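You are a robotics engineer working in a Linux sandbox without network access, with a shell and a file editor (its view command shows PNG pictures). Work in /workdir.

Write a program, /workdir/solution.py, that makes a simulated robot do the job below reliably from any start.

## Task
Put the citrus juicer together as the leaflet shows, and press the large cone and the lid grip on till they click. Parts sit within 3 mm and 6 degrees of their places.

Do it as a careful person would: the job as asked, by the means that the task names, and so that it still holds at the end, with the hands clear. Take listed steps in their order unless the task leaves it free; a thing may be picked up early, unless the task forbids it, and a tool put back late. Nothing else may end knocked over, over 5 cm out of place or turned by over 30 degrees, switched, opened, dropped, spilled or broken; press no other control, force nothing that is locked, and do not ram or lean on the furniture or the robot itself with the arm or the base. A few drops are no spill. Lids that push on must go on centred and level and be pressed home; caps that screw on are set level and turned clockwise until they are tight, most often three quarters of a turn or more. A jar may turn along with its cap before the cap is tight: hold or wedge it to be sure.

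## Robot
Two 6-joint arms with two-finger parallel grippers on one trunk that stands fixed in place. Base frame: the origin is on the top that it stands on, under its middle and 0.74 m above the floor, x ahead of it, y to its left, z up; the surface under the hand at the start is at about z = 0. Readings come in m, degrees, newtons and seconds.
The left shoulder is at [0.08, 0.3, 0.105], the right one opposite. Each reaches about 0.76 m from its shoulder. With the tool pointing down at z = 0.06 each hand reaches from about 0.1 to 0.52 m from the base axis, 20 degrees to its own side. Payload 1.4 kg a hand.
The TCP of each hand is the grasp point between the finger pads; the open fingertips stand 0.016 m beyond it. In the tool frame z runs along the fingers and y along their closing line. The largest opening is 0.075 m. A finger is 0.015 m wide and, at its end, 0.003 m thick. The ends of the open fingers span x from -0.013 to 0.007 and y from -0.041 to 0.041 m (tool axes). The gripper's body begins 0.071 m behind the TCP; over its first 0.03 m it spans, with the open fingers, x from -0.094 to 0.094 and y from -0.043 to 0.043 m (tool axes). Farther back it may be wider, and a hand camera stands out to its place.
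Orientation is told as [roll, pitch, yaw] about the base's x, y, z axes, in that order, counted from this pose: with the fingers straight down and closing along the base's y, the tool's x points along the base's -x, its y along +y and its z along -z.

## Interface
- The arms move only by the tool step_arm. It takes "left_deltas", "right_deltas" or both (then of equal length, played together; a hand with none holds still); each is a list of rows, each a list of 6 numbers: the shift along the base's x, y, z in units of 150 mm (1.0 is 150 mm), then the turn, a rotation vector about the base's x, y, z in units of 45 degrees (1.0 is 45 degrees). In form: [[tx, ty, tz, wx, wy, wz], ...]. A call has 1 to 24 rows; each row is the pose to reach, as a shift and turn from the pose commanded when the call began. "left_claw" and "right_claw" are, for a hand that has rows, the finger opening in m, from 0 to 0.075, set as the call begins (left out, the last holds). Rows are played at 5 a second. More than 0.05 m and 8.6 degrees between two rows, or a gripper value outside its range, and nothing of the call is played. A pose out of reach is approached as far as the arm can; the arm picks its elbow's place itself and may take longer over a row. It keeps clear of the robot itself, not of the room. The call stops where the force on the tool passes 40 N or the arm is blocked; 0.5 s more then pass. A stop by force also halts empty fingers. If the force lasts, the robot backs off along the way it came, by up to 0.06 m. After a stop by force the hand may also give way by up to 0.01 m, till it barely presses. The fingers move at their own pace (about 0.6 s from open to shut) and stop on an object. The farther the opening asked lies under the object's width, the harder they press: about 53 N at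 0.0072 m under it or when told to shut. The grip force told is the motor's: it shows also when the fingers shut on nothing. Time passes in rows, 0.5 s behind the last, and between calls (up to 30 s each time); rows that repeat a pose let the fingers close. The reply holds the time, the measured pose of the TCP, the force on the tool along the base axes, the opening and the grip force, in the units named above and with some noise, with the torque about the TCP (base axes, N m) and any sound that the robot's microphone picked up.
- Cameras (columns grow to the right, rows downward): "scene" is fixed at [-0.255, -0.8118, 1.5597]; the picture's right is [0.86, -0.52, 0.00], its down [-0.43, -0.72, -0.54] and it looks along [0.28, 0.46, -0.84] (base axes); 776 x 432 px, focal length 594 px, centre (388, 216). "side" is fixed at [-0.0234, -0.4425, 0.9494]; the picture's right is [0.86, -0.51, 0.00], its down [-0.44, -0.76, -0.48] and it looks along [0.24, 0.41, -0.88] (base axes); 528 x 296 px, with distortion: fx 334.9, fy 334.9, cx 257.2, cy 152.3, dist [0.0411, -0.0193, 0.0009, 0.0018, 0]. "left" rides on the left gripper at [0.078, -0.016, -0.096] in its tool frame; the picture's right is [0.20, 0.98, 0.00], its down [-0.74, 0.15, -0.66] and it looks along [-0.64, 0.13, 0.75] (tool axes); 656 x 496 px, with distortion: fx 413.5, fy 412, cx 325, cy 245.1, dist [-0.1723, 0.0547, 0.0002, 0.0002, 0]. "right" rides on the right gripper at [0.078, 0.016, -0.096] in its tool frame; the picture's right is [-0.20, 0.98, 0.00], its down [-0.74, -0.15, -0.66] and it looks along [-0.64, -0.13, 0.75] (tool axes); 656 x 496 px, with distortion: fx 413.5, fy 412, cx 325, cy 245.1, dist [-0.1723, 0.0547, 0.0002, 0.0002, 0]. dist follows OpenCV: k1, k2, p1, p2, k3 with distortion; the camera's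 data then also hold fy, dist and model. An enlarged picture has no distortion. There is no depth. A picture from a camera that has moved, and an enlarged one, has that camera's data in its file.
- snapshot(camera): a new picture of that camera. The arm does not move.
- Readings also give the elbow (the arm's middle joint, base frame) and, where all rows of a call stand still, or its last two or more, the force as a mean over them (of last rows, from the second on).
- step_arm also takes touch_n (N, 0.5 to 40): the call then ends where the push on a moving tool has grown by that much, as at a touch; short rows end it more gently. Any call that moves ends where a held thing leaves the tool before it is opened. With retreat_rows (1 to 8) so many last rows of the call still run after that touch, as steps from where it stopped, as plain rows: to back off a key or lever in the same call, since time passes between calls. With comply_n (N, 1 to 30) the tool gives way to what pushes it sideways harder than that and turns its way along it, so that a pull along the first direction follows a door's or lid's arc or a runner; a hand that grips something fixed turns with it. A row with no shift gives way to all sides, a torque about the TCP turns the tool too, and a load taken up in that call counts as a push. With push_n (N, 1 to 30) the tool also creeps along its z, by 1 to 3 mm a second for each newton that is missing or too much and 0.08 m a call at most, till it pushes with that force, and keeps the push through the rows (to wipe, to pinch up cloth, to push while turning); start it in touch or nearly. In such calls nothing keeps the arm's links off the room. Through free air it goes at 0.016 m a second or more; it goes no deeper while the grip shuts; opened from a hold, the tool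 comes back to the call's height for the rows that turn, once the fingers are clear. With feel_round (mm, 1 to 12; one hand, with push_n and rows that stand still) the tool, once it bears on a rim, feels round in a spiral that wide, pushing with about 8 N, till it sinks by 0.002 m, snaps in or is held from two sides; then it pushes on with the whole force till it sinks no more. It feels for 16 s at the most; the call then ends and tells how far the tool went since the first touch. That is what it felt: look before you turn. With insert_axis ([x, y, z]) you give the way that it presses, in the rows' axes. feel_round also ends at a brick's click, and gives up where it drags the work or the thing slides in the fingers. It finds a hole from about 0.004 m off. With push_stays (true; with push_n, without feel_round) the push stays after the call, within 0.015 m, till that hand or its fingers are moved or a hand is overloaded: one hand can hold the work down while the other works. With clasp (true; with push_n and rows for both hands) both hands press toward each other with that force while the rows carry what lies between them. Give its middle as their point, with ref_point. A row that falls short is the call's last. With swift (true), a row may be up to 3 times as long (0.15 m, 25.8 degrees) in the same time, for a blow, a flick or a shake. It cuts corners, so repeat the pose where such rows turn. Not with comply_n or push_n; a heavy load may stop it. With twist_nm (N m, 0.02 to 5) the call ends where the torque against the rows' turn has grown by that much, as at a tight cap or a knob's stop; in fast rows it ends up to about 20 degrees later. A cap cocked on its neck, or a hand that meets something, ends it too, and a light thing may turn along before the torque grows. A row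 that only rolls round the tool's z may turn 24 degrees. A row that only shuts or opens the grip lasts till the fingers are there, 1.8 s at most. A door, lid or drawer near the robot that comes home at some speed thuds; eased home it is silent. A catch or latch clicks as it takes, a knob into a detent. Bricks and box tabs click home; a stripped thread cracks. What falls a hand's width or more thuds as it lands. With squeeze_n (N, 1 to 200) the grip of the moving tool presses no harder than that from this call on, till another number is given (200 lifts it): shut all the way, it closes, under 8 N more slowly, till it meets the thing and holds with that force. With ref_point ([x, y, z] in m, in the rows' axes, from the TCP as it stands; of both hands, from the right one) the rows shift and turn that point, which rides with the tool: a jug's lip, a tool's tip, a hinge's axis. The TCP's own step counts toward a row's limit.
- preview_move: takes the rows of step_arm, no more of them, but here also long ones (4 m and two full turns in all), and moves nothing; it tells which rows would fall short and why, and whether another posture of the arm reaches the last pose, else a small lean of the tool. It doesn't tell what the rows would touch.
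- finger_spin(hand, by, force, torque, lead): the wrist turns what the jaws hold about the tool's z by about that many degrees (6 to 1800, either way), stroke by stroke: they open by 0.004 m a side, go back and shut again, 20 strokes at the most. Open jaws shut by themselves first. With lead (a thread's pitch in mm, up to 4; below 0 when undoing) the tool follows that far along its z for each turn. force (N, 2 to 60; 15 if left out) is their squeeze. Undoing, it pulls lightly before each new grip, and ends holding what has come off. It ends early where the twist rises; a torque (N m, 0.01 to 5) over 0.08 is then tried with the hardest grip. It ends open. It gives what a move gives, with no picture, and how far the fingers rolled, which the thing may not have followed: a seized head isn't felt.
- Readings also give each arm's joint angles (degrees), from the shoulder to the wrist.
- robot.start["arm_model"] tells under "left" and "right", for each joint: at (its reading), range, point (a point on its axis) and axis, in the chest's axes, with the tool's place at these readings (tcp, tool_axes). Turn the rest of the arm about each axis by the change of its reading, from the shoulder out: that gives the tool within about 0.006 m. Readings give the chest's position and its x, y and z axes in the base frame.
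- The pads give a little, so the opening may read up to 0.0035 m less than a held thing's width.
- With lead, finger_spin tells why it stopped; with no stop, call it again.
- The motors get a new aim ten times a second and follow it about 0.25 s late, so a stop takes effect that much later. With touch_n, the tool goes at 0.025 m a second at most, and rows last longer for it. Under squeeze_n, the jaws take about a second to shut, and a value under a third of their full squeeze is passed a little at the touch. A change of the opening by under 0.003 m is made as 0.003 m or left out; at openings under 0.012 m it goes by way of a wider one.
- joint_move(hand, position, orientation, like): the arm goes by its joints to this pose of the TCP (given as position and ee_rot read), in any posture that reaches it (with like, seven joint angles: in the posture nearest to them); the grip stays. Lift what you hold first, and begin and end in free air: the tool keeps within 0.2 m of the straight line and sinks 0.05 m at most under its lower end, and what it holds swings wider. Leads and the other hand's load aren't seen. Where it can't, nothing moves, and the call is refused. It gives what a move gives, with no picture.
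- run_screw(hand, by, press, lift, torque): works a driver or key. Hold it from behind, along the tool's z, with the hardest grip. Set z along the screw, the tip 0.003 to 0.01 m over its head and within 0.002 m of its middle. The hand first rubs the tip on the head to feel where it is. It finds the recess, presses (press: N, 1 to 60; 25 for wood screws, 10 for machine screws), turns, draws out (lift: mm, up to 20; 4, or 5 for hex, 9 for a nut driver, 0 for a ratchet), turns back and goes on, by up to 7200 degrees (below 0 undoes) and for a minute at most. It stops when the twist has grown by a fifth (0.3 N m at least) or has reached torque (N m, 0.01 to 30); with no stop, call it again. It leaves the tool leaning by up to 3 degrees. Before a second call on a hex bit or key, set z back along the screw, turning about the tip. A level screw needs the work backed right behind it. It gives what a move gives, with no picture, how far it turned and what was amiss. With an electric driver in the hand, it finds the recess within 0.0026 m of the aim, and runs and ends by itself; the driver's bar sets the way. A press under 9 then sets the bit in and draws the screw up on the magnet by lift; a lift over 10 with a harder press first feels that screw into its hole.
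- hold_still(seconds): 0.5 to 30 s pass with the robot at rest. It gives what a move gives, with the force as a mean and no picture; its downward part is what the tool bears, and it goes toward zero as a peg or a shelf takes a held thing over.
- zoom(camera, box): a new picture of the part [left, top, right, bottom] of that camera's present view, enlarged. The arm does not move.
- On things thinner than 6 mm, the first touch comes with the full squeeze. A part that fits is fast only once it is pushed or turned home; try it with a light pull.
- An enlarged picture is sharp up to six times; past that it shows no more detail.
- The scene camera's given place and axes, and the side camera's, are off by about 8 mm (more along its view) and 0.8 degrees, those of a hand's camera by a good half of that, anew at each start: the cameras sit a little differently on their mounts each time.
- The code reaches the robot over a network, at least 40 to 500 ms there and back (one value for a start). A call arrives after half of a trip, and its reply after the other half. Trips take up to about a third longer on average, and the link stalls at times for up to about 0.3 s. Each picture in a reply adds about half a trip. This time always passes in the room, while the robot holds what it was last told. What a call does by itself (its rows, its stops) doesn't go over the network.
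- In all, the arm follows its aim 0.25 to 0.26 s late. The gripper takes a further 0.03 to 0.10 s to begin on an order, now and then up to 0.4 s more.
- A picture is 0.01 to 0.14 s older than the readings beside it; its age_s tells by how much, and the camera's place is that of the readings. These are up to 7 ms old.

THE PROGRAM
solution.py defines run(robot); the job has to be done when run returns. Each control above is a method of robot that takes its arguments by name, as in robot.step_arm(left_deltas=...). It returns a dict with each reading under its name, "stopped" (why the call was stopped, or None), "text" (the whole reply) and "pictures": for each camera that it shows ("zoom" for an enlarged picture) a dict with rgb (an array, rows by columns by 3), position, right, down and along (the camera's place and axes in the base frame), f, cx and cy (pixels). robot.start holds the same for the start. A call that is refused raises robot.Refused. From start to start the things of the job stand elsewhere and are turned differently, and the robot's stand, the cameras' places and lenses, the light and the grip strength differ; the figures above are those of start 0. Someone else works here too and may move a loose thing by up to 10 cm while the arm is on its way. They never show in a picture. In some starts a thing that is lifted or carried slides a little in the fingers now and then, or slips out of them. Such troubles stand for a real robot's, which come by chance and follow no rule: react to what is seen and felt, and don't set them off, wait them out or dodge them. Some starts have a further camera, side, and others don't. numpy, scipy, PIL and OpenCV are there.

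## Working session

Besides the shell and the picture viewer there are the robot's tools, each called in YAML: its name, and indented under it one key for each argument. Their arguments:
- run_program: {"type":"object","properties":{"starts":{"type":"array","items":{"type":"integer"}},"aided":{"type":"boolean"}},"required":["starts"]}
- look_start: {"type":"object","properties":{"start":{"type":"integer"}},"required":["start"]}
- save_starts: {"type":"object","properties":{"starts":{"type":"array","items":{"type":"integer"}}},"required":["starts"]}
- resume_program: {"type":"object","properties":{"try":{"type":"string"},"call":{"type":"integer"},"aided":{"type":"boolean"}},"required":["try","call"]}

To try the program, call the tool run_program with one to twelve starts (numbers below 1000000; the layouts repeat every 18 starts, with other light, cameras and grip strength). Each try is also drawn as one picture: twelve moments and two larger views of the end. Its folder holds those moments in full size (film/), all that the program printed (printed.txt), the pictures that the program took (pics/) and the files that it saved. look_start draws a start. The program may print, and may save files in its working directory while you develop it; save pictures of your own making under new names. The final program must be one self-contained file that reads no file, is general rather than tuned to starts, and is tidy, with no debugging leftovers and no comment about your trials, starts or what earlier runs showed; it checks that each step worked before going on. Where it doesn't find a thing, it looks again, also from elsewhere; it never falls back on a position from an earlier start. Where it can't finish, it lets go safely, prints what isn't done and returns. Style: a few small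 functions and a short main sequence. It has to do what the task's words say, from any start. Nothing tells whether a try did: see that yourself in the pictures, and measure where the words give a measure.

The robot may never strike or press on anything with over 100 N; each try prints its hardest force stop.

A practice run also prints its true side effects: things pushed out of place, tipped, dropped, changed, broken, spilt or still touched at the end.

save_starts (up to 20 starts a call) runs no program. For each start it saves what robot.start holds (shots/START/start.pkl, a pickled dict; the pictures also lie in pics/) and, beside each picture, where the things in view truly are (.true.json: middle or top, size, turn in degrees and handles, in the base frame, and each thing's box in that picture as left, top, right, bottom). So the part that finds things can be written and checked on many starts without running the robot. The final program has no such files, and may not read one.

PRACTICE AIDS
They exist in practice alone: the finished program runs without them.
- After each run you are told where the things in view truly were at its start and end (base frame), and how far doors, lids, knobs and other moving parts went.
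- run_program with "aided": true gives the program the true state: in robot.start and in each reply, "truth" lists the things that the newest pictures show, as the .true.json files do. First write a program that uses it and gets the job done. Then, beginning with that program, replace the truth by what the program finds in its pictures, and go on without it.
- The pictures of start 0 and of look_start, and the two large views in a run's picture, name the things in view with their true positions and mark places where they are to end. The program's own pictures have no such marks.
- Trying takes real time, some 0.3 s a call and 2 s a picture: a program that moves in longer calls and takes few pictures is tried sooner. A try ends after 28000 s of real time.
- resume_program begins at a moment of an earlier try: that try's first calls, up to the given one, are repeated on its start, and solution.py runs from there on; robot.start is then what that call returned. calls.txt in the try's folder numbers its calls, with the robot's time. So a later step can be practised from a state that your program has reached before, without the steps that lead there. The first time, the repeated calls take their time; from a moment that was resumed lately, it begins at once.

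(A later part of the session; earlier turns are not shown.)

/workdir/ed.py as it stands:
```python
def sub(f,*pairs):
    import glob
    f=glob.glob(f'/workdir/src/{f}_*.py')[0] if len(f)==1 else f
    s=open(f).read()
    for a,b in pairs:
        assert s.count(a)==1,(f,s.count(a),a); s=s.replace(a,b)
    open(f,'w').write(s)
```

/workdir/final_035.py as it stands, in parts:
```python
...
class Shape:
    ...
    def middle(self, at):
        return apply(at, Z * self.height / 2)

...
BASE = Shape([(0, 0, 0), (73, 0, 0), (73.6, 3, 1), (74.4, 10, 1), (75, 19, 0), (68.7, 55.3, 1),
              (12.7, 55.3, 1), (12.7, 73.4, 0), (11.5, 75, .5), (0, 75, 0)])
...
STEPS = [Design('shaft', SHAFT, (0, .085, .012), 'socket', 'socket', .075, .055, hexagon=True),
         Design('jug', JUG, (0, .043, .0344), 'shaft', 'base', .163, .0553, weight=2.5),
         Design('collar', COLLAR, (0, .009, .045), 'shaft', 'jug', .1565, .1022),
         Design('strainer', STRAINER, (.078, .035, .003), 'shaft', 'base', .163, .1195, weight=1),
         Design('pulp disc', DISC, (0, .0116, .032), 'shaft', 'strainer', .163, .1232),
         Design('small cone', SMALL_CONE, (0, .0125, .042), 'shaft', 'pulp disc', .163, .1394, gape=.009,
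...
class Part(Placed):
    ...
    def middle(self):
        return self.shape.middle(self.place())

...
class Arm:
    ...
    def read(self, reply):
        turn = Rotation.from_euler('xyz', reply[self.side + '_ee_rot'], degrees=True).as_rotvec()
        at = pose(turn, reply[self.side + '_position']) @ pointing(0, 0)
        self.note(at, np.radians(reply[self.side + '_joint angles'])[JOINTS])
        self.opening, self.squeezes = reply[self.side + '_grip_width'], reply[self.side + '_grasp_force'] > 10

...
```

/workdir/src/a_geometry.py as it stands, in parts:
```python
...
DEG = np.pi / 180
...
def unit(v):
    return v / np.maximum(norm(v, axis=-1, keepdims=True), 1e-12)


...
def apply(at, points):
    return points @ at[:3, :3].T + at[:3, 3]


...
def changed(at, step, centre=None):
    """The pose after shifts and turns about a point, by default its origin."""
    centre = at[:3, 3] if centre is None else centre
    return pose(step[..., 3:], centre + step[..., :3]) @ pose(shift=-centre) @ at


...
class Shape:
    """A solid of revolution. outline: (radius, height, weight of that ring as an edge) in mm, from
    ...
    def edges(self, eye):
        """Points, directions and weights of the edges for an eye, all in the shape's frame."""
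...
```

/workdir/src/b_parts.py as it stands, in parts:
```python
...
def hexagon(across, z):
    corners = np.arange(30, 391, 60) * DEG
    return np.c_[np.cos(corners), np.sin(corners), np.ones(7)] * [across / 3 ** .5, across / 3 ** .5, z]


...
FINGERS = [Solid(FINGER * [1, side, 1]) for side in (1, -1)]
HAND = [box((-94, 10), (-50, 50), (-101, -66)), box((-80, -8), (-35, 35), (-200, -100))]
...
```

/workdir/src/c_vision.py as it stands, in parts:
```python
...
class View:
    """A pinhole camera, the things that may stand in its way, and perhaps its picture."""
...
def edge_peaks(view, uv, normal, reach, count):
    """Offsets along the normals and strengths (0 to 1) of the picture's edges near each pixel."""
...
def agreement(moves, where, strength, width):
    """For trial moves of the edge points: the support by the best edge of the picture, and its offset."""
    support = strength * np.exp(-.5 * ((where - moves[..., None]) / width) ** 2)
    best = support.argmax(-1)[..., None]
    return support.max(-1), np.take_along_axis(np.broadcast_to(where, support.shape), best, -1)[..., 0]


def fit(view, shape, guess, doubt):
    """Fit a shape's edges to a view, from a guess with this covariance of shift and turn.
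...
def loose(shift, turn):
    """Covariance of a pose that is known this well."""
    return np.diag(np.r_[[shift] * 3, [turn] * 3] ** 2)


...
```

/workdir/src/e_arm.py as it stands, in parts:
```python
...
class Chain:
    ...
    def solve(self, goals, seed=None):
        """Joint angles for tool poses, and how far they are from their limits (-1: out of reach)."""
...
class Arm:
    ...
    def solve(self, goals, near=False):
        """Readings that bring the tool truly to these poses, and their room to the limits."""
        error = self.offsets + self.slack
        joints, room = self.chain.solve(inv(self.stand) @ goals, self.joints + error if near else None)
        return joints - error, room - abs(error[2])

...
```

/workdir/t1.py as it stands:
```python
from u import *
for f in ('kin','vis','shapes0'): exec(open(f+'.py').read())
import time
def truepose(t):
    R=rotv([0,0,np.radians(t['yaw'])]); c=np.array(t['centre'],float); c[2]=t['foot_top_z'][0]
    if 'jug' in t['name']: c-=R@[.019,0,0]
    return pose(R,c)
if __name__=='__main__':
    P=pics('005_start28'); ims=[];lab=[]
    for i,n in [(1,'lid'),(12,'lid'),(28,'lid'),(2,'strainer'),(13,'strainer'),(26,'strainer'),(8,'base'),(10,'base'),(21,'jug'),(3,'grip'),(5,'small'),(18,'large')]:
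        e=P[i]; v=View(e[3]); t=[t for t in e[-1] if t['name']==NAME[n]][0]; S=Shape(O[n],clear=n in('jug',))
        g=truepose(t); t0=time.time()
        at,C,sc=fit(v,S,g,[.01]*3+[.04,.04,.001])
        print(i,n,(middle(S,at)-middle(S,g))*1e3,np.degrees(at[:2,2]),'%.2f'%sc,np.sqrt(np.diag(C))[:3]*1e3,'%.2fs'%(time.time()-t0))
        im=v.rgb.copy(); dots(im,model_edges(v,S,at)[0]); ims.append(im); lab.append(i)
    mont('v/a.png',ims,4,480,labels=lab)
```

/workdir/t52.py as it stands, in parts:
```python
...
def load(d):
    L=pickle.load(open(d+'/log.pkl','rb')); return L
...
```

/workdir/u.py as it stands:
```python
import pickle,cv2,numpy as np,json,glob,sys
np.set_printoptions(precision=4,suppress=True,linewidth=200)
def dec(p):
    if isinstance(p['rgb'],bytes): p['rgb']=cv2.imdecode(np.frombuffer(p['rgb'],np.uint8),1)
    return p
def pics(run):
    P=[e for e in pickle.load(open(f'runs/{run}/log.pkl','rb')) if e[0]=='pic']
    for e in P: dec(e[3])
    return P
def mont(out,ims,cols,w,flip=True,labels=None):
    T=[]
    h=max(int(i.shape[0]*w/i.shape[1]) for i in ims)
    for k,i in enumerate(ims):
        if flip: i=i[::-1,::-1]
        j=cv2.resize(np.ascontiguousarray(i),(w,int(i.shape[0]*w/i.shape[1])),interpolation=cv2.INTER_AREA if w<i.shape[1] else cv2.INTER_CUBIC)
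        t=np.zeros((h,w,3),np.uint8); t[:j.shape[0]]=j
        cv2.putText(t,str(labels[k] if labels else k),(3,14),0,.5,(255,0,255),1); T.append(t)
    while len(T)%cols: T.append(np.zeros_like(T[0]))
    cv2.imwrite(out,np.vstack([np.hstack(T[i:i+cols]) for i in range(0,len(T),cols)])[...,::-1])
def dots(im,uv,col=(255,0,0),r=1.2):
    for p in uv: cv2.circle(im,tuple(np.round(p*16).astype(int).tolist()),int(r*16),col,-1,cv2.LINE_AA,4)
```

View /workdir/v/a.png

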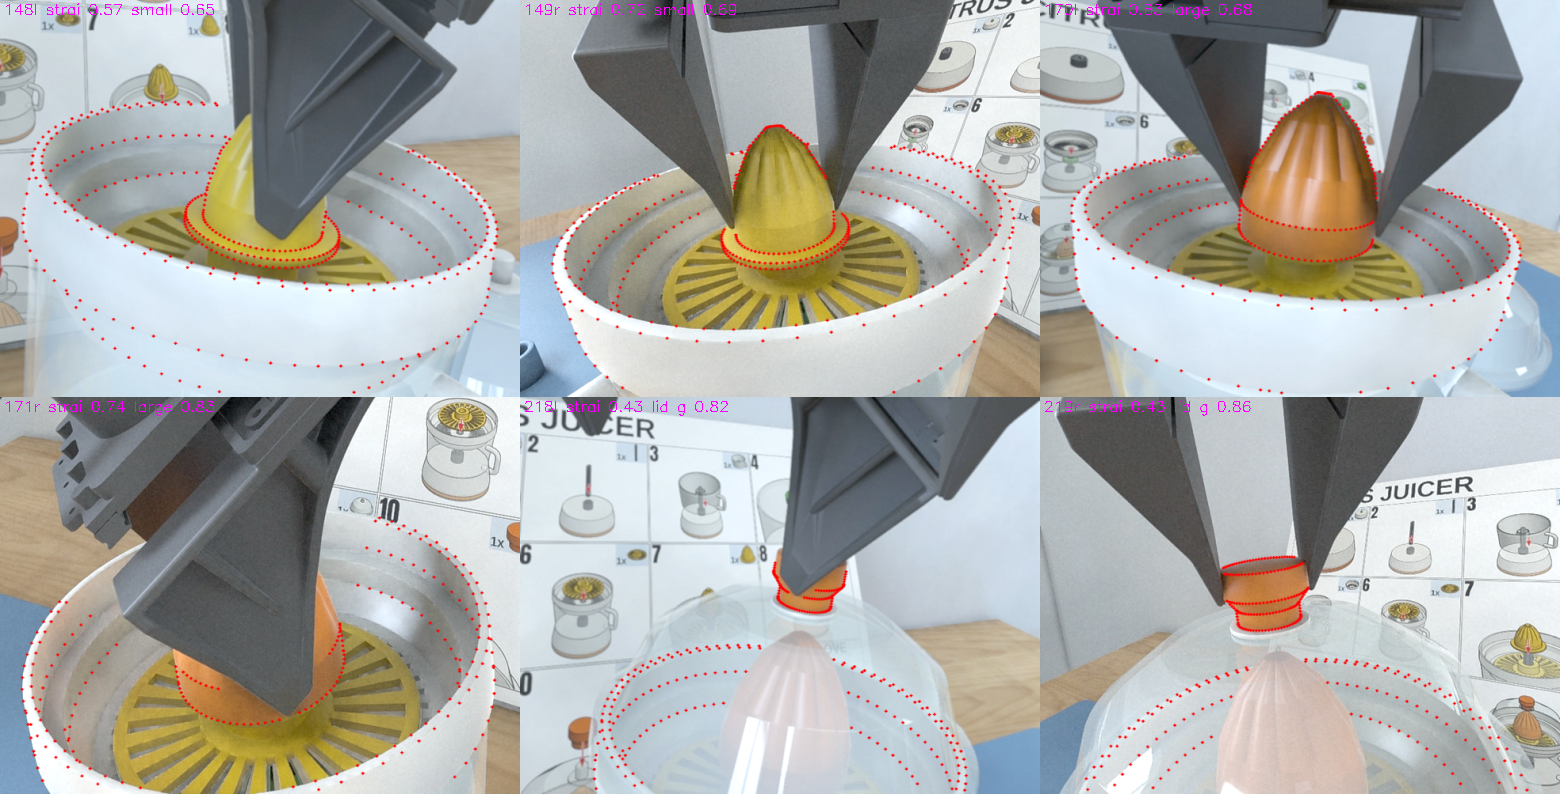

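```bash
cd /workdir && cat > t65.py <<'EOF'
# collect pictures with stacked parts and their true offsets -> stack.pkl
import pickle,glob,sys,numpy as np
exec(open('final_035.py').read())
TN={'base': 'juicer motor base', 'shaft': 'drive shaft', 'jug': 'juice jug', 'collar': 'green collar', 'strainer': 'white strainer', 'pulp disc': 'pulp disc', 'small cone': 'small cone', 'large cone': 'large cone', 'lid': 'juicer lid', 'lid grip': 'lid grip'}
SH={d.name:d.shape for d in STEPS}|{'base':BASE}; SEAT={d.name:d.seat for d in STEPS}|{'base':0}
out=[]; sizes={}
for run in sys.argv[1:]:
  for d in sorted(glob.glob(f'runs/{run}*')):
    L=pickle.load(open(d+'/log.pkl','rb')); base=None; P={}; nb=0; F={}
    for e in L:
        if e[0]=='pic': P[e[1]]=(e[2],e[3])
        if e[0]=='fit' and e[2] in TN:
            f=e[3]; cam,p=P[e[1]]; T=p['truth']; name=e[2]
            if name=='base': base=f['guess']; nb+=1
            if base is None or nb<3 or cam=='scene' or TN[name] not in T: continue
            t=T[TN[name]]; c=np.array(t['centre'])-T[TN['base']]['centre']; sizes[name]=t['size']
            if name=='jug': c[:2]-=.019*np.array([np.cos(np.radians(t['yaw'])),np.sin(np.radians(t['yaw']))])
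            z=SEAT[name]+SH[name].height/2
            if norm(c[:2])>.005 or abs(c[2]+.0375-z)>.002 or f['score']<SH[name].sure: continue
            true=base[:3,3]+np.r_[c[:2],0]+base[:3,2]*z
            if norm(SH[name].middle(f['at'])-true)>.01: continue
            on=[n for n in SH if TN[n] in T and norm((np.array(T[TN[n]]['centre'])-T[TN['base']]['centre'])[:2])<.025 and T[TN[n]]['centre'][2]<SEAT[n]+SH[n].height/2+.005]
            F.setdefault(e[1],dict(run=d,n=e[1],jpg=p['jpg'],f=p['f'],centre=p['centre'],on=on,fits={}))['fits'][name]=dict({k:f[k] for k in('at','cam','doubt','blockers','score')},true=true,base=base,held=f['carrier']==cam,z=c[2]+.0375)
    last=None
    for v in F.values():
        key=(tuple(v['fits']),np.round(next(iter(v['fits'].values()))['cam'][:3,3],2).tobytes())
        if key not in [k for k,_ in out[-6:]]: out.append((key,v))
pickle.dump([v for _,v in out],open('/tmp/stack.pkl','wb')); print(len(out),sizes)
EOF
python t65.py 030 032; ls -la /tmp/stack.pkl; cat t2.py | head -60
```

```text
1925 {'base': [0.15, 0.15, 0.075], 'small cone': [0.055, 0.055, 0.046], 'large cone': [0.059, 0.059, 0.058], 'lid': [0.167, 0.167, 0.074], 'collar': [0.045, 0.045, 0.013], 'pulp disc': [0.108, 0.108, 0.017], 'lid grip': [0.033, 0.033, 0.022], 'jug': [0.191, 0.153, 0.085], 'shaft': [0.012, 0.014, 0.108], 'strainer': [0.159, 0.159, 0.04]}
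-rw-r--r-- 1 agent agent 163418425 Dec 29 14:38 /tmp/stack.pkl
from t1 import *
def darkmask(v):
    g=v.smooth; d=((g.max(2)<75)&(g.max(2)-g.min(2)<22)).astype(np.uint8)
    d=cv2.morphologyEx(d,cv2.MORPH_OPEN,np.ones((9,9)))
    n,lab=cv2.connectedComponents(d); k=[i for i in set(lab[-1])|set(lab[:,0])|set(lab[:,-1]) if i]
    v.free=1-cv2.dilate(np.isin(lab,k).astype(np.uint8),np.ones((11,11)))
def gather(n):
    out=[]
    for run in ['005_start28','006_start12','006_start15','006_start7']:
        for e in pics(run):
            if e[2]==NAME[n]+' z' or (n=='base' and e[2]==NAME[n]):
                t=[t for t in e[-1] if t['name']==NAME[n]]
                if t: v=View(e[3]); darkmask(v); out.append([v,truepose(t[0])])
    return out
def refine(n,o,fixed,thr=.3,lines=()):
    o=np.array(o,float); o0=o.copy(); D=gather(n); mk=lambda:Shape(o,lines,clear=n=='jug')
    for rep in range(3):
        S=mk(); F=[search(v,S,g,.04,[.006]*3+[.04,.04,.001]) for v,g in D]
        use=[[d[0],f[0]] for d,f in zip(D,F) if f[2]>thr]
        for it,wmm in enumerate([1.,.7,.5,.35,.25,.25]):
            S=mk(); m=len(o); N=2*m+6*len(use); H=np.zeros((N,N)); b=np.zeros(N)
            for k,(v,at) in enumerate(use):
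                pts,ways,w=S.edges(apply(inv(at),v.pose[:3,3])); pts=pts[v.shows(apply(at,pts))]
                uv,nm,w,pull=model_edges(v,S,at); ppm=np.median(np.linalg.norm(pull[:,:3],axis=1))/1000
                wh,st=edge_peaks(v,uv,nm,int(4+3*ppm),6); wd=max(.9,wmm*ppm); sup,off=agreement(np.zeros(len(uv)),wh,st,wd)
                rz=np.c_[np.hypot(*pts[:,:2].T),pts[:,2]]; a=S.rz[:-1]; d=np.diff(S.rz,axis=0)
                t=np.clip(((rz[:,None]-a)*d).sum(2)/(d*d).sum(1),0,1); j=np.linalg.norm(a+t[...,None]*d-rz[:,None],axis=2).argmin(1); t=t[np.arange(len(j)),j]
                gr=(pull[:,:3]*(unit(pts*[1,1,0])@at[:3,:3].T)).sum(1)/1000; gz=pull[:,:3]@at[:3,2]/1000
                Jm=np.zeros((len(uv),N)); I=np.arange(len(uv))
                for jj,tt in ((j,1-t),(j+1,t)): Jm[I,2*jj]+=gr*tt; Jm[I,2*jj+1]+=gz*tt
                Jm[:,2*m+6*k:2*m+6*k+6]=pull*([.005]*3+[.03,.03,1e-4]); W=sup*w/(3*wd)**2
                H+=Jm.T@(Jm*W[:,None]); b+=Jm.T@(W*off)
            pr=np.r_[np.ones(2*m)*.5,np.ones(N-2*m)]
            for i in range(m):
                if o0[i,0]==0 or o0[i,0] in fixed[0]: pr[2*i]=1e5
                if o0[i,1] in fixed[1]: pr[2*i+1]=1e5
                if i and o0[i,0]==o0[i-1,0]: x=np.zeros(N);x[2*i]=1;x[2*i-2]=-1;H+=300*np.outer(x,x);b-=300*x*(o[i,0]-o[i-1,0])
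                if i and o0[i,1]==o0[i-1,1]: x=np.zeros(N);x[2*i+1]=1;x[2*i-1]=-1;H+=300*np.outer(x,x);b-=300*x*(o[i,1]-o[i-1,1])
            b[:2*m]-=pr[:2*m]*(o-o0)[:,:2].ravel(); x=np.linalg.solve(H+np.diag(pr),b); o[:,:2]+=x[:2*m].reshape(-1,2)
            for k,u in enumerate(use): u[1]=nudge(S,u[1],x[2*m+6*k:2*m+6*k+6]*([.005]*3+[.03,.03,1e-4]))
    S=mk(); print(n,[tuple(round(float(x),1) for x in r) for r in o]); print('   ',np.array([f[2] for f in F]).round(2))
    ims=[]
    for k in np.argsort([-f[2] for f in F]):
        v=D[k][0]; uv=model_edges(v,S,F[k][0])[0]; im=v.rgb.copy()
        if len(uv)<5: continue
        c=(uv.min(0)+uv.max(0))/2; h=(uv.max(0)-uv.min(0)).max()*.55; s=320/h
        im=cv2.warpAffine(im,np.array([[s,0,320-c[0]*s],[0,s,280-c[1]*s]]),(640,560),flags=cv2.INTER_CUBIC); dots(im,(uv-c)*s+[320,280],(255,0,0) if n not in('large','grip') else (0,255,0),1.); ims.append(im)
    return ims
if __name__=='__main__':
    FX={'base':([75],[75]),'collar':([],[0,13]),'disc':([54],[0]),'jug':([76.5],[0]),'strainer':([79.5],[40]),'lid':([83.5],[74]),'small':([27.5],[0]),'large':([29.5],[0]),'grip':([],[0,22])}
    ims=[]
    for n in sys.argv[1:]:
        r=refine(n,O[n],FX[n]); ims+=[r[0],r[3]]
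    mont('v/a.png',ims,5,380)
```

```bash
cd /workdir && cat > t66.py <<'EOF'
# same-picture residuals with the shapes in src (refit); t66.py [pairs-with name]
import pickle,glob,sys,numpy as np
from collections import defaultdict
exec(''.join(open(f).read() for f in sorted(glob.glob('src/[a-c]_*.py'))))
np.set_printoptions(precision=2,suppress=True,linewidth=200)
SH={d.name:d.shape for d in STEPS}|{'base':BASE}
SHAPES={n:s for n,s in list(globals().items()) if isinstance(s,(Shape,Solid))}|{'F0':FINGERS[0],'F1':FINGERS[1]}|{f'H{i}':h for i,h in enumerate(HAND)}
def load(): return pickle.load(open('/tmp/stack.pkl','rb'))
def view(p):
    rgb=cv2.imdecode(np.frombuffer(p['jpg'],np.uint8),1); return View(np.eye(4),p['f'],p['centre'],rgb.shape[1::-1],rgb)
def refit(v,name,f):
    v.at=f['cam']; v.blockers=[(SHAPES[n],at) for n,at in f['blockers'] if n]
    return fit(v,SH[name],f['at'],3*f['doubt']+loose(.001,DEG))
def resid(name,f,at):
    ray=unit(f['true']-f['cam'][:3,3]); right=unit(np.cross(ray,Z)); up=np.cross(right,ray); fw=np.cross(Z,right); lean=at[:3,2]-f['base'][:3,2]
    return np.r_[np.array([right,up,ray])@(SH[name].middle(at)-f['true'])*1e3,lean@right/DEG,lean@fw/DEG,norm(f['true']-f['cam'][:3,3])*1e3,np.arcsin(-ray[2])/DEG]
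def table(D):
    for k in sorted(D):
        v=np.array(D[k])
        if len(v)>7: print(f'{str(k):42}{len(v):4}',np.median(v,0),' sd',1.48*np.median(abs(v-np.median(v,0)),0)[:5])
if __name__=='__main__':
    D=defaultdict(list); order=['base','strainer']+list(SH)
    for p in load():
        ks=sorted(p['fits'],key=order.index)
        if len(ks)<2 or ks[0] not in sys.argv[1:]: continue
        v=view(p); r={}
        for k in ks: g=refit(v,k,p['fits'][k]); r[k]=np.r_[resid(k,p['fits'][k],g.at),g.score]
        for k in ks[1:]: D[ks[0],k,'far' if r[ks[0]][5]>220 else 'near'].append(np.r_[(r[k]-r[ks[0]])[:5],r[ks[0]][5:],r[k][7]])
    table(D)
EOF
cat > t67.py <<'EOF'
# joint refinement of an outline over many stack pictures: t67.py name [needs-on] [not-on]
from t66 import *
def refine(name,sel,fixed_r=(),fixed_z=()):
    S0=SH[name]; o0=np.c_[S0.rz*1e3,S0.weights]; o=o0.copy(); use=[]
    for p in sel:
        v=view(p); g=refit(v,name,p['fits'][name]); v.rgb=None
        if g.score>S0.sure: use.append([v,g.at])
    for wmm in [.6,.4,.3,.25,.25]:
        S=Shape(o,clear=S0.clear); m=len(o); N=2*m+6*len(use); H=np.zeros((N,N)); b=np.zeros(N); sc=[]
        for k,(v,at) in enumerate(use):
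            pts,uv,nm,w,pull=v.edges(S,at); pts=apply(inv(at),pts); ppm=np.median(norm(pull[:,:3],axis=1))/1000
            wh,st=edge_peaks(v,uv,nm,int(4+3*ppm),6); wd=max(.9,wmm*ppm); sup,off=agreement(np.zeros(len(uv)),wh,st,wd); sc.append(sup@w/w.sum())
            rz=np.c_[np.hypot(*pts[:,:2].T),pts[:,2]]; a=S.rz[:-1]; d=np.diff(S.rz,axis=0)
            t=np.clip(((rz[:,None]-a)*d).sum(2)/(d*d).sum(1),0,1); j=norm(a+t[...,None]*d-rz[:,None],axis=2).argmin(1); t=t[np.arange(len(j)),j]
            gr=(pull[:,:3]*(unit(pts*[1,1,0])@at[:3,:3].T)).sum(1)/1000; gz=pull[:,:3]@at[:3,2]/1000
            J=np.zeros((len(uv),N)); I=np.arange(len(uv))
            for jj,tt in ((j,1-t),(j+1,t)): J[I,2*jj]+=gr*tt; J[I,2*jj+1]+=gz*tt
            J[:,2*m+6*k:2*m+6*k+6]=pull*([.005]*3+[.03,.03,1e-4]); W=sup*w/(3*wd)**2
            H+=J.T@(J*W[:,None]); b+=J.T@(W*off)
        pr=np.r_[np.ones(2*m)*2,np.ones(N-2*m)]
        for i in range(m):
            if o0[i,0]==0 or round(o0[i,0],2) in fixed_r: pr[2*i]=1e7
            if round(o0[i,1],2) in fixed_z: pr[2*i+1]=1e7
        b[:2*m]-=pr[:2*m]*(o-o0)[:,:2].ravel(); x=np.linalg.solve(H+np.diag(pr),b); o[:,:2]+=x[:2*m].reshape(-1,2)
        for k,u in enumerate(use): u[1]=changed(u[1],x[2*m+6*k:2*m+6*k+6]*([.005]*3+[.03,.03,1e-4]),S.middle(u[1]))
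        print('  score',np.mean(sc).round(3),end='')
    print('\n',name,len(use),[tuple(round(float(x),2) for x in r) for r in o])
if __name__=='__main__':
    P=load()
    def pick(name,cond,n=70):
        s=[p for p in P if name in p['fits'] and cond(p)]; return s[::len(s)//n+1]
    refine('base',pick('base',lambda p:'jug' not in p['on']),[68.7],[55.3])
    refine('base',pick('base',lambda p:'jug' in p['on']),[68.7],[55.3])
    refine('strainer',pick('strainer',lambda p:'lid' not in p['on']),[79.2],[40])
    refine('strainer',pick('strainer',lambda p:'lid' in p['on']),[79.2],[40])
    D=defaultdict(list)
    for p in P:
        if 'base' in p['fits']: f=p['fits']['base']; D[len(p['on']),f['held']].append(resid('base',f,f['at']))
    table(D)
EOF
time python t67.py; time python t66.py base strainer
```

```text
  score 0.857  score 0.615  score 0.613  score 0.624  score 0.63
 base 65 [(0.0, -0.0, 0.0), (72.67, -0.71, 0.0), (73.68, 3.65, 1.0), (74.37, 7.96, 1.0), (74.85, 19.76, 0.0), (68.7, 55.3, 1.0), (12.78, 55.3, 1.0), (13.16, 73.02, 0.0), (11.7, 75.2, 0.5), (-0.0, 75.0, 0.0)]
  score 0.709  score 0.587  score 0.589  score 0.59  score 0.591
 base 54 [(0.0, 0.0, 0.0), (73.0, 0.0, 0.0), (73.62, 3.02, 1.0), (74.35, 10.0, 1.0), (75.07, 19.04, 0.0), (68.7, 55.3, 1.0), (12.91, 55.3, 1.0), (13.35, 73.24, 0.0), (11.94, 75.31, 0.5), (0.0, 75.0, 0.0)]
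  score 0.771  score 0.735  score 0.708  score 0.696  score 0.697
 strainer 63 [(7.6, 0.0, 0.0), (61.08, 0.03, 1.0), (71.87, 13.87, 0.0), (71.7, 20.4, 0.0), (79.2, 20.45, 1.0), (79.2, 40.0, 1.0), (76.27, 40.0, 1.0), (76.32, 25.94, 0.5), (68.97, 24.82, 0.0), (68.83, 13.0, 0.5), (58.8, 2.8, 0.0), (7.75, 3.0, 1.0), (7.6, 0.0, 0.0)]
  score 0.634  score 0.587  score 0.567  score 0.558  score 0.559
 strainer 39 [(7.6, 0.0, 0.0), (60.95, -0.3, 1.0), (71.72, 13.99, 0.0), (71.7, 20.4, 0.0), (79.2, 20.43, 1.0), (79.2, 40.0, 1.0), (76.32, 40.0, 1.0), (76.14, 25.99, 0.5), (68.99, 24.88, 0.0), (68.82, 12.98, 0.5), (58.8, 2.8, 0.0), (7.6, 2.8, 1.0), (7.6, 0.0, 0.0)]
(1, False)                                 219 [ -0.03   0.1   -0.13   0.01   0.09 272.61  45.61]  sd [0.71 0.78 0.74 0.21 0.27]
(2, False)                                 105 [ -0.1   -0.09   0.13   0.01   0.19 245.01  46.07]  sd [0.49 0.44 0.39 0.14 0.2 ]
(3, False)                                 127 [ -0.03   0.05   0.15   0.05   0.13 354.61  42.24]  sd [0.24 0.37 0.22 0.13 0.25]
(4, False)                                  56 [  0.06  -0.04   0.24   0.04   0.41 355.36  36.26]  sd [0.47 0.56 0.26 0.16 0.39]
(5, False)                                  35 [ -0.01  -0.27  -0.14   0.     0.06 232.11  46.17]  sd [0.4  0.44 0.17 0.12 0.1 ]
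('base', 'collar', 'far')                   24 [  0.16  -0.01   0.31  -0.34  -0.62 355.44  36.12   0.6    0.86]  sd [0.59 0.4  0.71 0.48 0.45]
('base', 'collar', 'near')                  16 [ -0.1    0.83   0.79   0.11   0.02 177.24  47.74   0.58   0.81]  sd [0.56 0.5  0.39 0.38 0.48]
('base', 'jug', 'far')                      68 [  0.17   0.43   2.38  -0.04  -0.62 368.33  45.77   0.72   0.48]  sd [0.58 0.81 1.38 0.37 0.44]
('base', 'jug', 'near')                     36 [ -0.09   0.32  -0.68  -0.13  -0.3  164.7   40.67   0.63   0.41]  sd [0.52 0.63 0.78 0.18 0.27]
('base', 'shaft', 'far')                    90 [  0.06   0.04   0.56  -0.02  -0.25 335.72  45.93   0.87   0.69]  sd [0.57 0.75 0.86 0.21 0.54]
('base', 'shaft', 'near')                   44 [ -0.02   0.6    1.45  -0.11  -0.38 191.02  51.88   0.83   0.73]  sd [0.49 0.77 0.7  0.24 0.91]
('base', 'strainer', 'far')                 24 [  0.14   1.61   1.7    0.37  -0.8  373.29  39.5    0.59   0.67]  sd [0.55 1.02 1.1  0.52 0.26]
('base', 'strainer', 'near')                 9 [ -0.46   1.6    1.36  -0.03  -0.83 218.49  48.9    0.56   0.68]  sd [0.88 0.36 0.11 0.32 0.06]
('strainer', 'large cone', 'far')           67 [ -0.05  -0.81   0.9   -0.2   -0.12 323.09  34.99   0.71   0.67]  sd [0.45 0.34 0.93 0.27 0.46]
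('strainer', 'large cone', 'near')          64 [ -0.07  -0.96   0.77  -0.     0.09 172.16  39.35   0.64   0.7 ]  sd [0.5  0.46 0.8  0.24 0.42]
('strainer', 'lid', 'far')                  31 [ -0.14   0.45  -0.03   0.5   -0.06 323.54  35.     0.6    0.48]  sd [0.43 0.43 0.4  0.43 0.28]
('strainer', 'lid', 'near')                 12 [  0.22   0.31  -0.06   0.02  -0.34 171.59  40.21   0.52   0.44]  sd [0.33 0.19 0.44 0.28 0.35]
('strainer', 'lid grip', 'far')             16 [ -0.2   -0.17   1.17   0.49  -0.65 330.1   30.16   0.61   0.75]  sd [0.53 0.31 0.72 0.35 0.3 ]
('strainer', 'lid grip', 'near')            17 [  0.12  -0.71   2.01   0.06  -0.1  174.56  41.15   0.55   0.81]  sd [0.44 0.58 0.76 0.24 0.39]
('strainer', 'pulp disc', 'far')            26 [  0.19   0.14  -1.65  -0.42   0.35 306.05  20.35   0.67   0.78]  sd [0.36 0.27 1.   0.27 0.23]
('strainer', 'pulp disc', 'near')           51 [  0.14   0.14   0.15   0.03   0.06 137.51  28.86   0.71   0.79]  sd [0.48 0.28 0.37 0.15 0.17]
('strainer', 'shaft', 'far')                26 [  0.13  -0.16  -1.43   0.05  -0.19 306.04  20.33   0.68   0.69]  sd [0.34 0.16 1.13 0.17 1.17]
('strainer', 'small cone', 'far')           24 [ -0.04   0.53  -0.45  -0.46  -0.33 309.76  22.4    0.67   0.74]  sd [0.44 0.14 0.93 0.4  0.37]
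('strainer', 'small cone', 'near')          28 [  0.04  -0.02   1.34   0.16   0.05 139.81  28.04   0.71   0.72]  sd [0.52 0.26 0.47 0.37 0.26]
real	0m21.832s
user	0m28.827s
sys	0m0.660s

real	1m11.696s
user	1m11.705s
sys	0m0.165s
```

```bash
cd /workdir && cat > t68.py <<'EOF'
from t66 import *
import u
P=load(); ims=[]; lab=[]
def show(p,name):
    v=view(p); g=refit(v,name,p['fits'][name]); uv=v.edges(SH[name],g.at).uv
    c=(uv.min(0)+uv.max(0))/2; h=np.ptp(uv[:,0])*.54; s=390/h
    im=cv2.warpAffine(v.rgb,np.array([[s,0,390-c[0]*s],[0,s,300-c[1]*s]]),(780,600),flags=cv2.INTER_CUBIC); u.dots(im,(uv-c)*s+[390,300],(255,0,0),1.); ims.append(im); lab.append(f"{p['run'][-3:]} {p['n']} {resid(name,p['fits'][name],g.at).round(1)}")
a=[p for p in P if 'base' in p['fits'] and len(p['on'])==1 and p['f']>600]; b=[p for p in P if 'base' in p['fits'] and 'strainer' in p['fits']]
for p in (a[3],a[40],b[2],b[15]): show(p,'base')
u.mont('v/a.png',ims,2,780,labels=lab)
EOF
python t68.py
```

```text
(no output)
```

View /workdir/v/a.png

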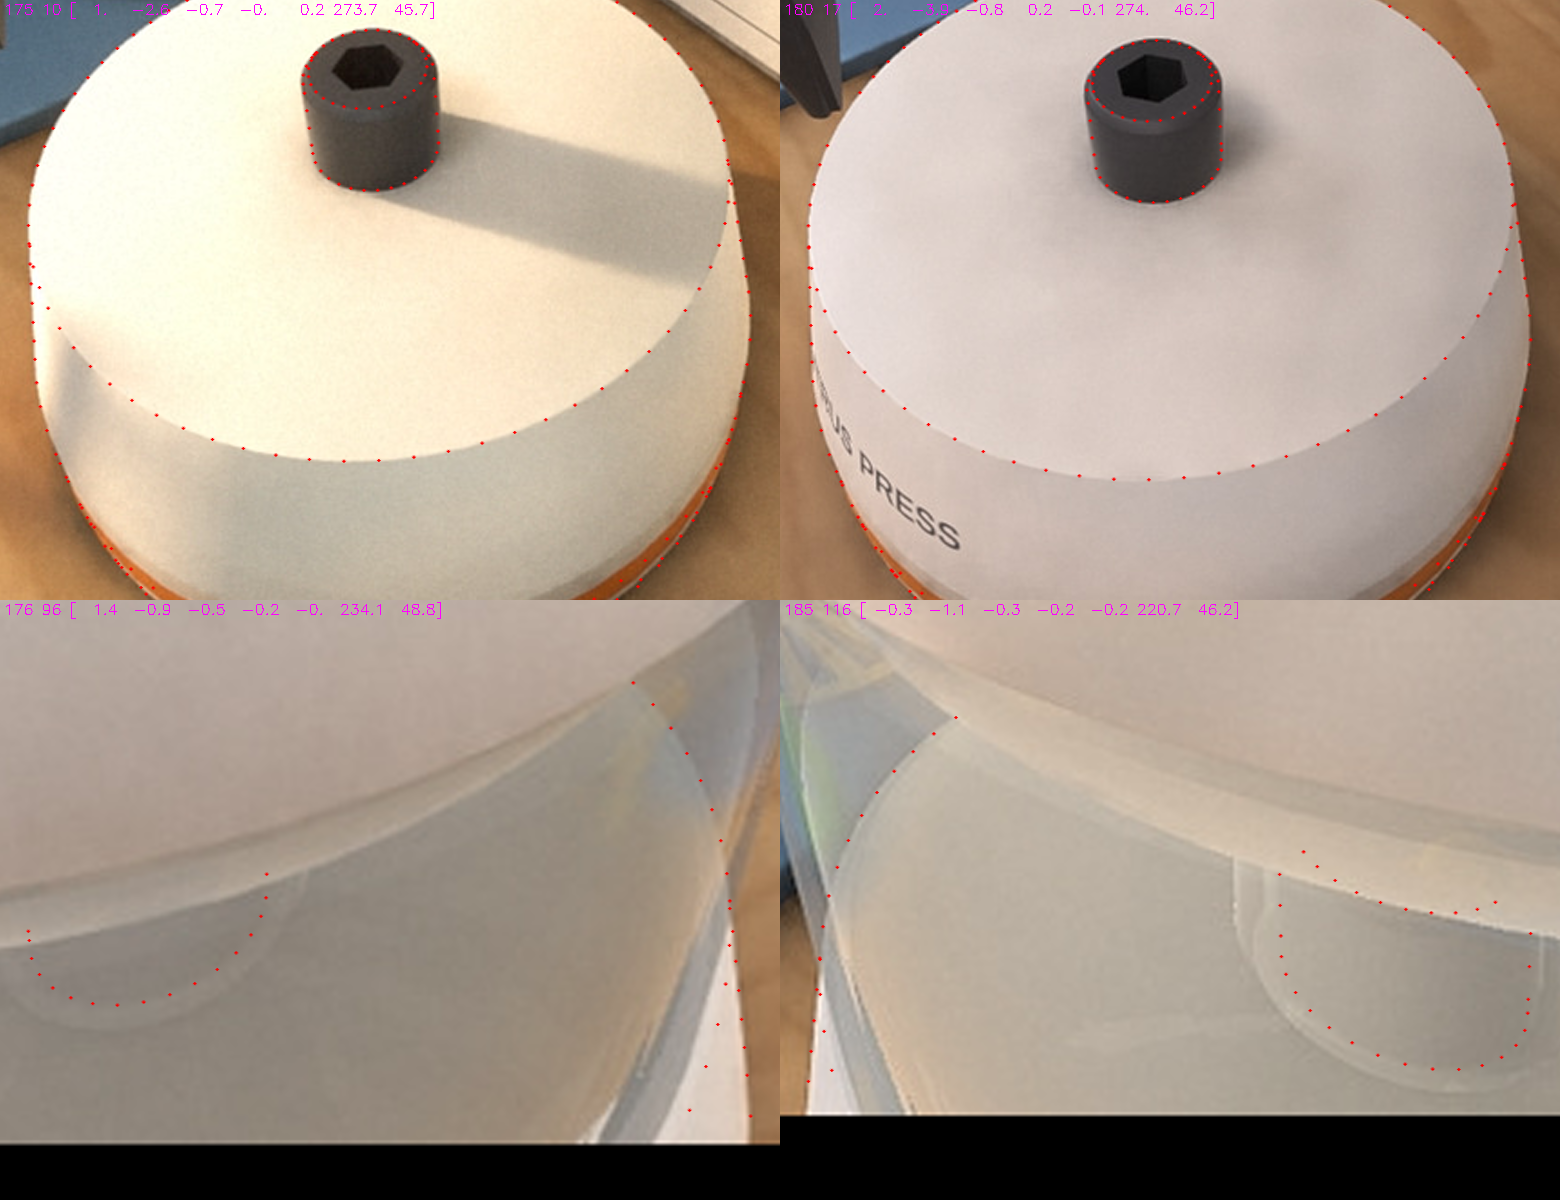

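```bash
cd /workdir && python - <<'EOF'
from ed import sub
sub('b',
("""BASE = Shape([(0, 0, 0), (73, 0, 0), (73.6, 3, 1), (74.4, 10, 1), (75, 19, 0), (68.7, 55.3, 1),
              (12.7, 55.3, 1), (12.7, 73.4, 0), (11.5, 75, .5), (0, 75, 0)])
SOCKET = Shape([(0, 0, 0), (12.7, 0, 1), (12.7, 18.1, .3), (11.5, 19.7, .5), (0, 19.7, 0)],
               lines=[(2, hexagon(13, 19.7))], sure=.35)""",
"""BASE = Shape([(0, 0, 0), (73, 0, 0), (73.9, 3.5, 1), (74.6, 7.8, 1), (75.1, 19.6, 0), (68.9, 55.3, 1),
              (13, 55.3, 1), (13, 73.3, 0), (11.8, 75.3, .5), (0, 75.3, 0)])
SOCKET = Shape([(0, 0, 0), (13, 0, 1), (13, 18, .3), (11.8, 20, .5), (0, 20, 0)],
               lines=[(2, hexagon(13, 20))], sure=.35)"""))
EOF
cat > t69.py <<'EOF'
from t67 import *
P=load()
def pick(name,cond,n=70):
    s=[p for p in P if name in p['fits'] and cond(p)]; return s[::len(s)//n+1]
refine('base',pick('base',lambda p:'jug' not in p['on']),[68.9],[55.3])
refine('base',pick('base',lambda p:'jug' in p['on']),[68.9],[55.3])
refine('jug',pick('jug',lambda p:True),[76.25],[0])
refine('small cone',pick('small cone',lambda p:True),[27.1],[0])
refine('large cone',pick('large cone',lambda p:True),[29.2],[0])
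refine('lid',pick('lid',lambda p:True),[83.5],[.3])
refine('lid grip',pick('lid grip',lambda p:True),[15.95],[0])
refine('pulp disc',pick('pulp disc',lambda p:True),[54],[0])
EOF
(python t69.py > /tmp/a.txt &) ; python t66.py base; sleep 15; cat /tmp/a.txt
```

```text
('base', 'collar', 'far')                   24 [  0.14   0.09   0.46  -0.29  -0.29 355.44  36.12   0.65   0.86]  sd [0.48 0.34 0.57 0.36 0.3 ]
('base', 'collar', 'near')                  16 [ -0.13   0.56   0.47   0.2   -0.11 177.24  47.74   0.67   0.81]  sd [0.65 0.32 0.48 0.13 0.48]
('base', 'jug', 'far')                      68 [  0.1    0.62   2.45  -0.04  -0.47 368.33  45.77   0.75   0.48]  sd [0.49 0.77 1.45 0.33 0.48]
('base', 'jug', 'near')                     36 [ -0.08   0.14  -1.07  -0.1   -0.33 164.7   40.67   0.7    0.41]  sd [0.58 0.59 0.75 0.22 0.26]
('base', 'shaft', 'far')                    90 [  0.06   0.12   0.5   -0.02  -0.23 335.72  45.93   0.87   0.69]  sd [0.56 0.74 0.97 0.21 0.42]
('base', 'shaft', 'near')                   44 [ -0.     0.42   0.97  -0.05  -0.36 191.02  51.88   0.89   0.74]  sd [0.55 0.79 0.68 0.22 0.83]
('base', 'strainer', 'far')                 24 [ -0.     1.68   1.64   0.39  -0.62 373.29  39.5    0.61   0.67]  sd [0.58 0.56 1.   0.47 0.27]
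('base', 'strainer', 'near')                 9 [ -0.27   1.46   1.46   0.02  -0.84 218.49  48.9    0.61   0.68]  sd [0.67 0.35 0.24 0.45 0.24]
```

```bash
cd /workdir && sleep 20; cat /tmp/a.txt; python t69.py 2>&1 | tail -20
```

```text
  score 0.89  score 0.637  score 0.628  score 0.63  score 0.632
 base 65 [(0.0, -0.0, 0.0), (72.56, -0.71, 0.0), (73.92, 3.61, 1.0), (74.24, 6.67, 1.0), (75.05, 20.01, 0.0), (68.9, 55.3, 1.0), (12.82, 55.3, 1.0), (13.21, 73.05, 0.0), (11.74, 75.26, 0.5), (-0.0, 75.3, 0.0)]
  score 0.738  score 0.6  score 0.595  score 0.595  score 0.594
 base 54 [(0.0, 0.0, 0.0), (73.0, 0.0, 0.0), (73.82, 3.45, 1.0), (74.56, 7.78, 1.0), (75.17, 19.64, 0.0), (68.9, 55.3, 1.0), (12.95, 55.3, 1.0), (13.4, 73.27, 0.0), (11.98, 75.38, 0.5), (-0.0, 75.3, 0.0)]
  score 0.54  score 0.464  score 0.424  score 0.425  score 0.427
 jug 56 [(14.47, 0.0, 0.3), (66.1, 0.0, 1.0), (76.25, 84.09, 1.0), (73.63, 84.07, 1.0), (63.58, 3.26, 1.0), (17.12, 3.61, 0.5), (17.36, 53.04, 1.0), (14.51, 53.77, 0.5)]
  score 0.84  score 0.821  score 0.804  score 0.791  score 0.795
 small cone 59 [(-0.0, 0.0, 0.0), (27.1, 0.0, 1.0), (27.1, 2.46, 1.0), (21.26, 2.99, 0.3), (21.22, 12.26, 0.0), (18.4, 24.23, 0.0), (11.47, 37.4, 0.0), (3.85, 44.82, 0.0), (-0.0, 45.88, 0.0)]
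  score 0.796  score 0.772  score 0.75  score 0.743  score 0.748
 large cone 60 [(-0.0, 0.0, 0.0), (29.2, 0.0, 1.0), (29.2, 12.11, 0.3), (25.49, 28.09, 0.0), (15.69, 46.74, 0.0), (4.45, 56.87, 0.0), (0.0, 58.47, 0.0)]
  score 0.554  score 0.494  score 0.458  score 0.458  score 0.459
 lid 58 [(80.5, 0.0, 0.0), (83.5, 0.3, 1.0), (83.5, 10.25, 1.0), (76.41, 13.2, 0.5), (66.23, 40.44, 0.5), (40.13, 57.65, 0.5), (14.78, 58.52, 0.0), (14.92, 61.01, 1.0), (6.42, 60.97, 0.5), (6.97, 73.97, 1.0), (-0.0, 74.0, 0.0)]
  score 0.841  score 0.83  score 0.811  score 0.805  score 0.807
 lid grip 48 [(0.0, 13.0, 0.0), (7.0, 13.0, 0.0), (7.0, 0.0, 1.0), (11.58, -0.0, 1.0), (12.11, 6.15, 0.1), (15.95, 11.14, 0.2), (15.95, 21.09, 1.0), (-0.0, 21.1, 0.0)]
  score 0.86  score 0.84  score 0.824  score 0.823  score 0.824
 pulp disc 54 [(-0.0, 0.0, 0.0), (54.0, 0.0, 1.0), (54.0, 2.12, 1.0), (16.05, 2.53, 0.5), (15.97, 16.27, 1.0), (7.75, 16.32, 1.0), (7.7, 0.0, 0.0)]
  score 0.89  score 0.637  score 0.628  score 0.63  score 0.632
 base 65 [(0.0, -0.0, 0.0), (72.56, -0.71, 0.0), (73.92, 3.61, 1.0), (74.24, 6.67, 1.0), (75.05, 20.01, 0.0), (68.9, 55.3, 1.0), (12.82, 55.3, 1.0), (13.21, 73.05, 0.0), (11.74, 75.26, 0.5), (-0.0, 75.3, 0.0)]
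  score 0.738  score 0.6  score 0.595  score 0.595  score 0.594
 base 54 [(0.0, 0.0, 0.0), (73.0, 0.0, 0.0), (73.82, 3.45, 1.0), (74.56, 7.78, 1.0), (75.17, 19.64, 0.0), (68.9, 55.3, 1.0), (12.95, 55.3, 1.0), (13.4, 73.27, 0.0), (11.98, 75.38, 0.5), (-0.0, 75.3, 0.0)]
  score 0.54  score 0.464  score 0.424  score 0.425  score 0.427
 jug 56 [(14.47, 0.0, 0.3), (66.1, 0.0, 1.0), (76.25, 84.09, 1.0), (73.63, 84.07, 1.0), (63.58, 3.26, 1.0), (17.12, 3.61, 0.5), (17.36, 53.04, 1.0), (14.51, 53.77, 0.5)]
  score 0.84  score 0.821  score 0.804  score 0.791  score 0.795
 small cone 59 [(-0.0, 0.0, 0.0), (27.1, 0.0, 1.0), (27.1, 2.46, 1.0), (21.26, 2.99, 0.3), (21.22, 12.26, 0.0), (18.4, 24.23, 0.0), (11.47, 37.4, 0.0), (3.85, 44.82, 0.0), (-0.0, 45.88, 0.0)]
  score 0.796  score 0.772  score 0.75  score 0.743  score 0.748
 large cone 60 [(-0.0, 0.0, 0.0), (29.2, 0.0, 1.0), (29.2, 12.11, 0.3), (25.49, 28.09, 0.0), (15.69, 46.74, 0.0), (4.45, 56.87, 0.0), (0.0, 58.47, 0.0)]
  score 0.554  score 0.494  score 0.458  score 0.458  score 0.459
 lid 58 [(80.5, 0.0, 0.0), (83.5, 0.3, 1.0), (83.5, 10.25, 1.0), (76.41, 13.2, 0.5), (66.23, 40.44, 0.5), (40.13, 57.65, 0.5), (14.78, 58.52, 0.0), (14.92, 61.01, 1.0), (6.42, 60.97, 0.5), (6.97, 73.97, 1.0), (-0.0, 74.0, 0.0)]
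  score 0.841  score 0.83  score 0.811  score 0.805  score 0.807
 lid grip 48 [(0.0, 13.0, 0.0), (7.0, 13.0, 0.0), (7.0, 0.0, 1.0), (11.58, -0.0, 1.0), (12.11, 6.15, 0.1), (15.95, 11.14, 0.2), (15.95, 21.09, 1.0), (-0.0, 21.1, 0.0)]
  score 0.86  score 0.84  score 0.824  score 0.823  score 0.824
 pulp disc 54 [(-0.0, 0.0, 0.0), (54.0, 0.0, 1.0), (54.0, 2.12, 1.0), (16.05, 2.53, 0.5), (15.97, 16.27, 1.0), (7.75, 16.32, 1.0), (7.7, 0.0, 0.0)]
```

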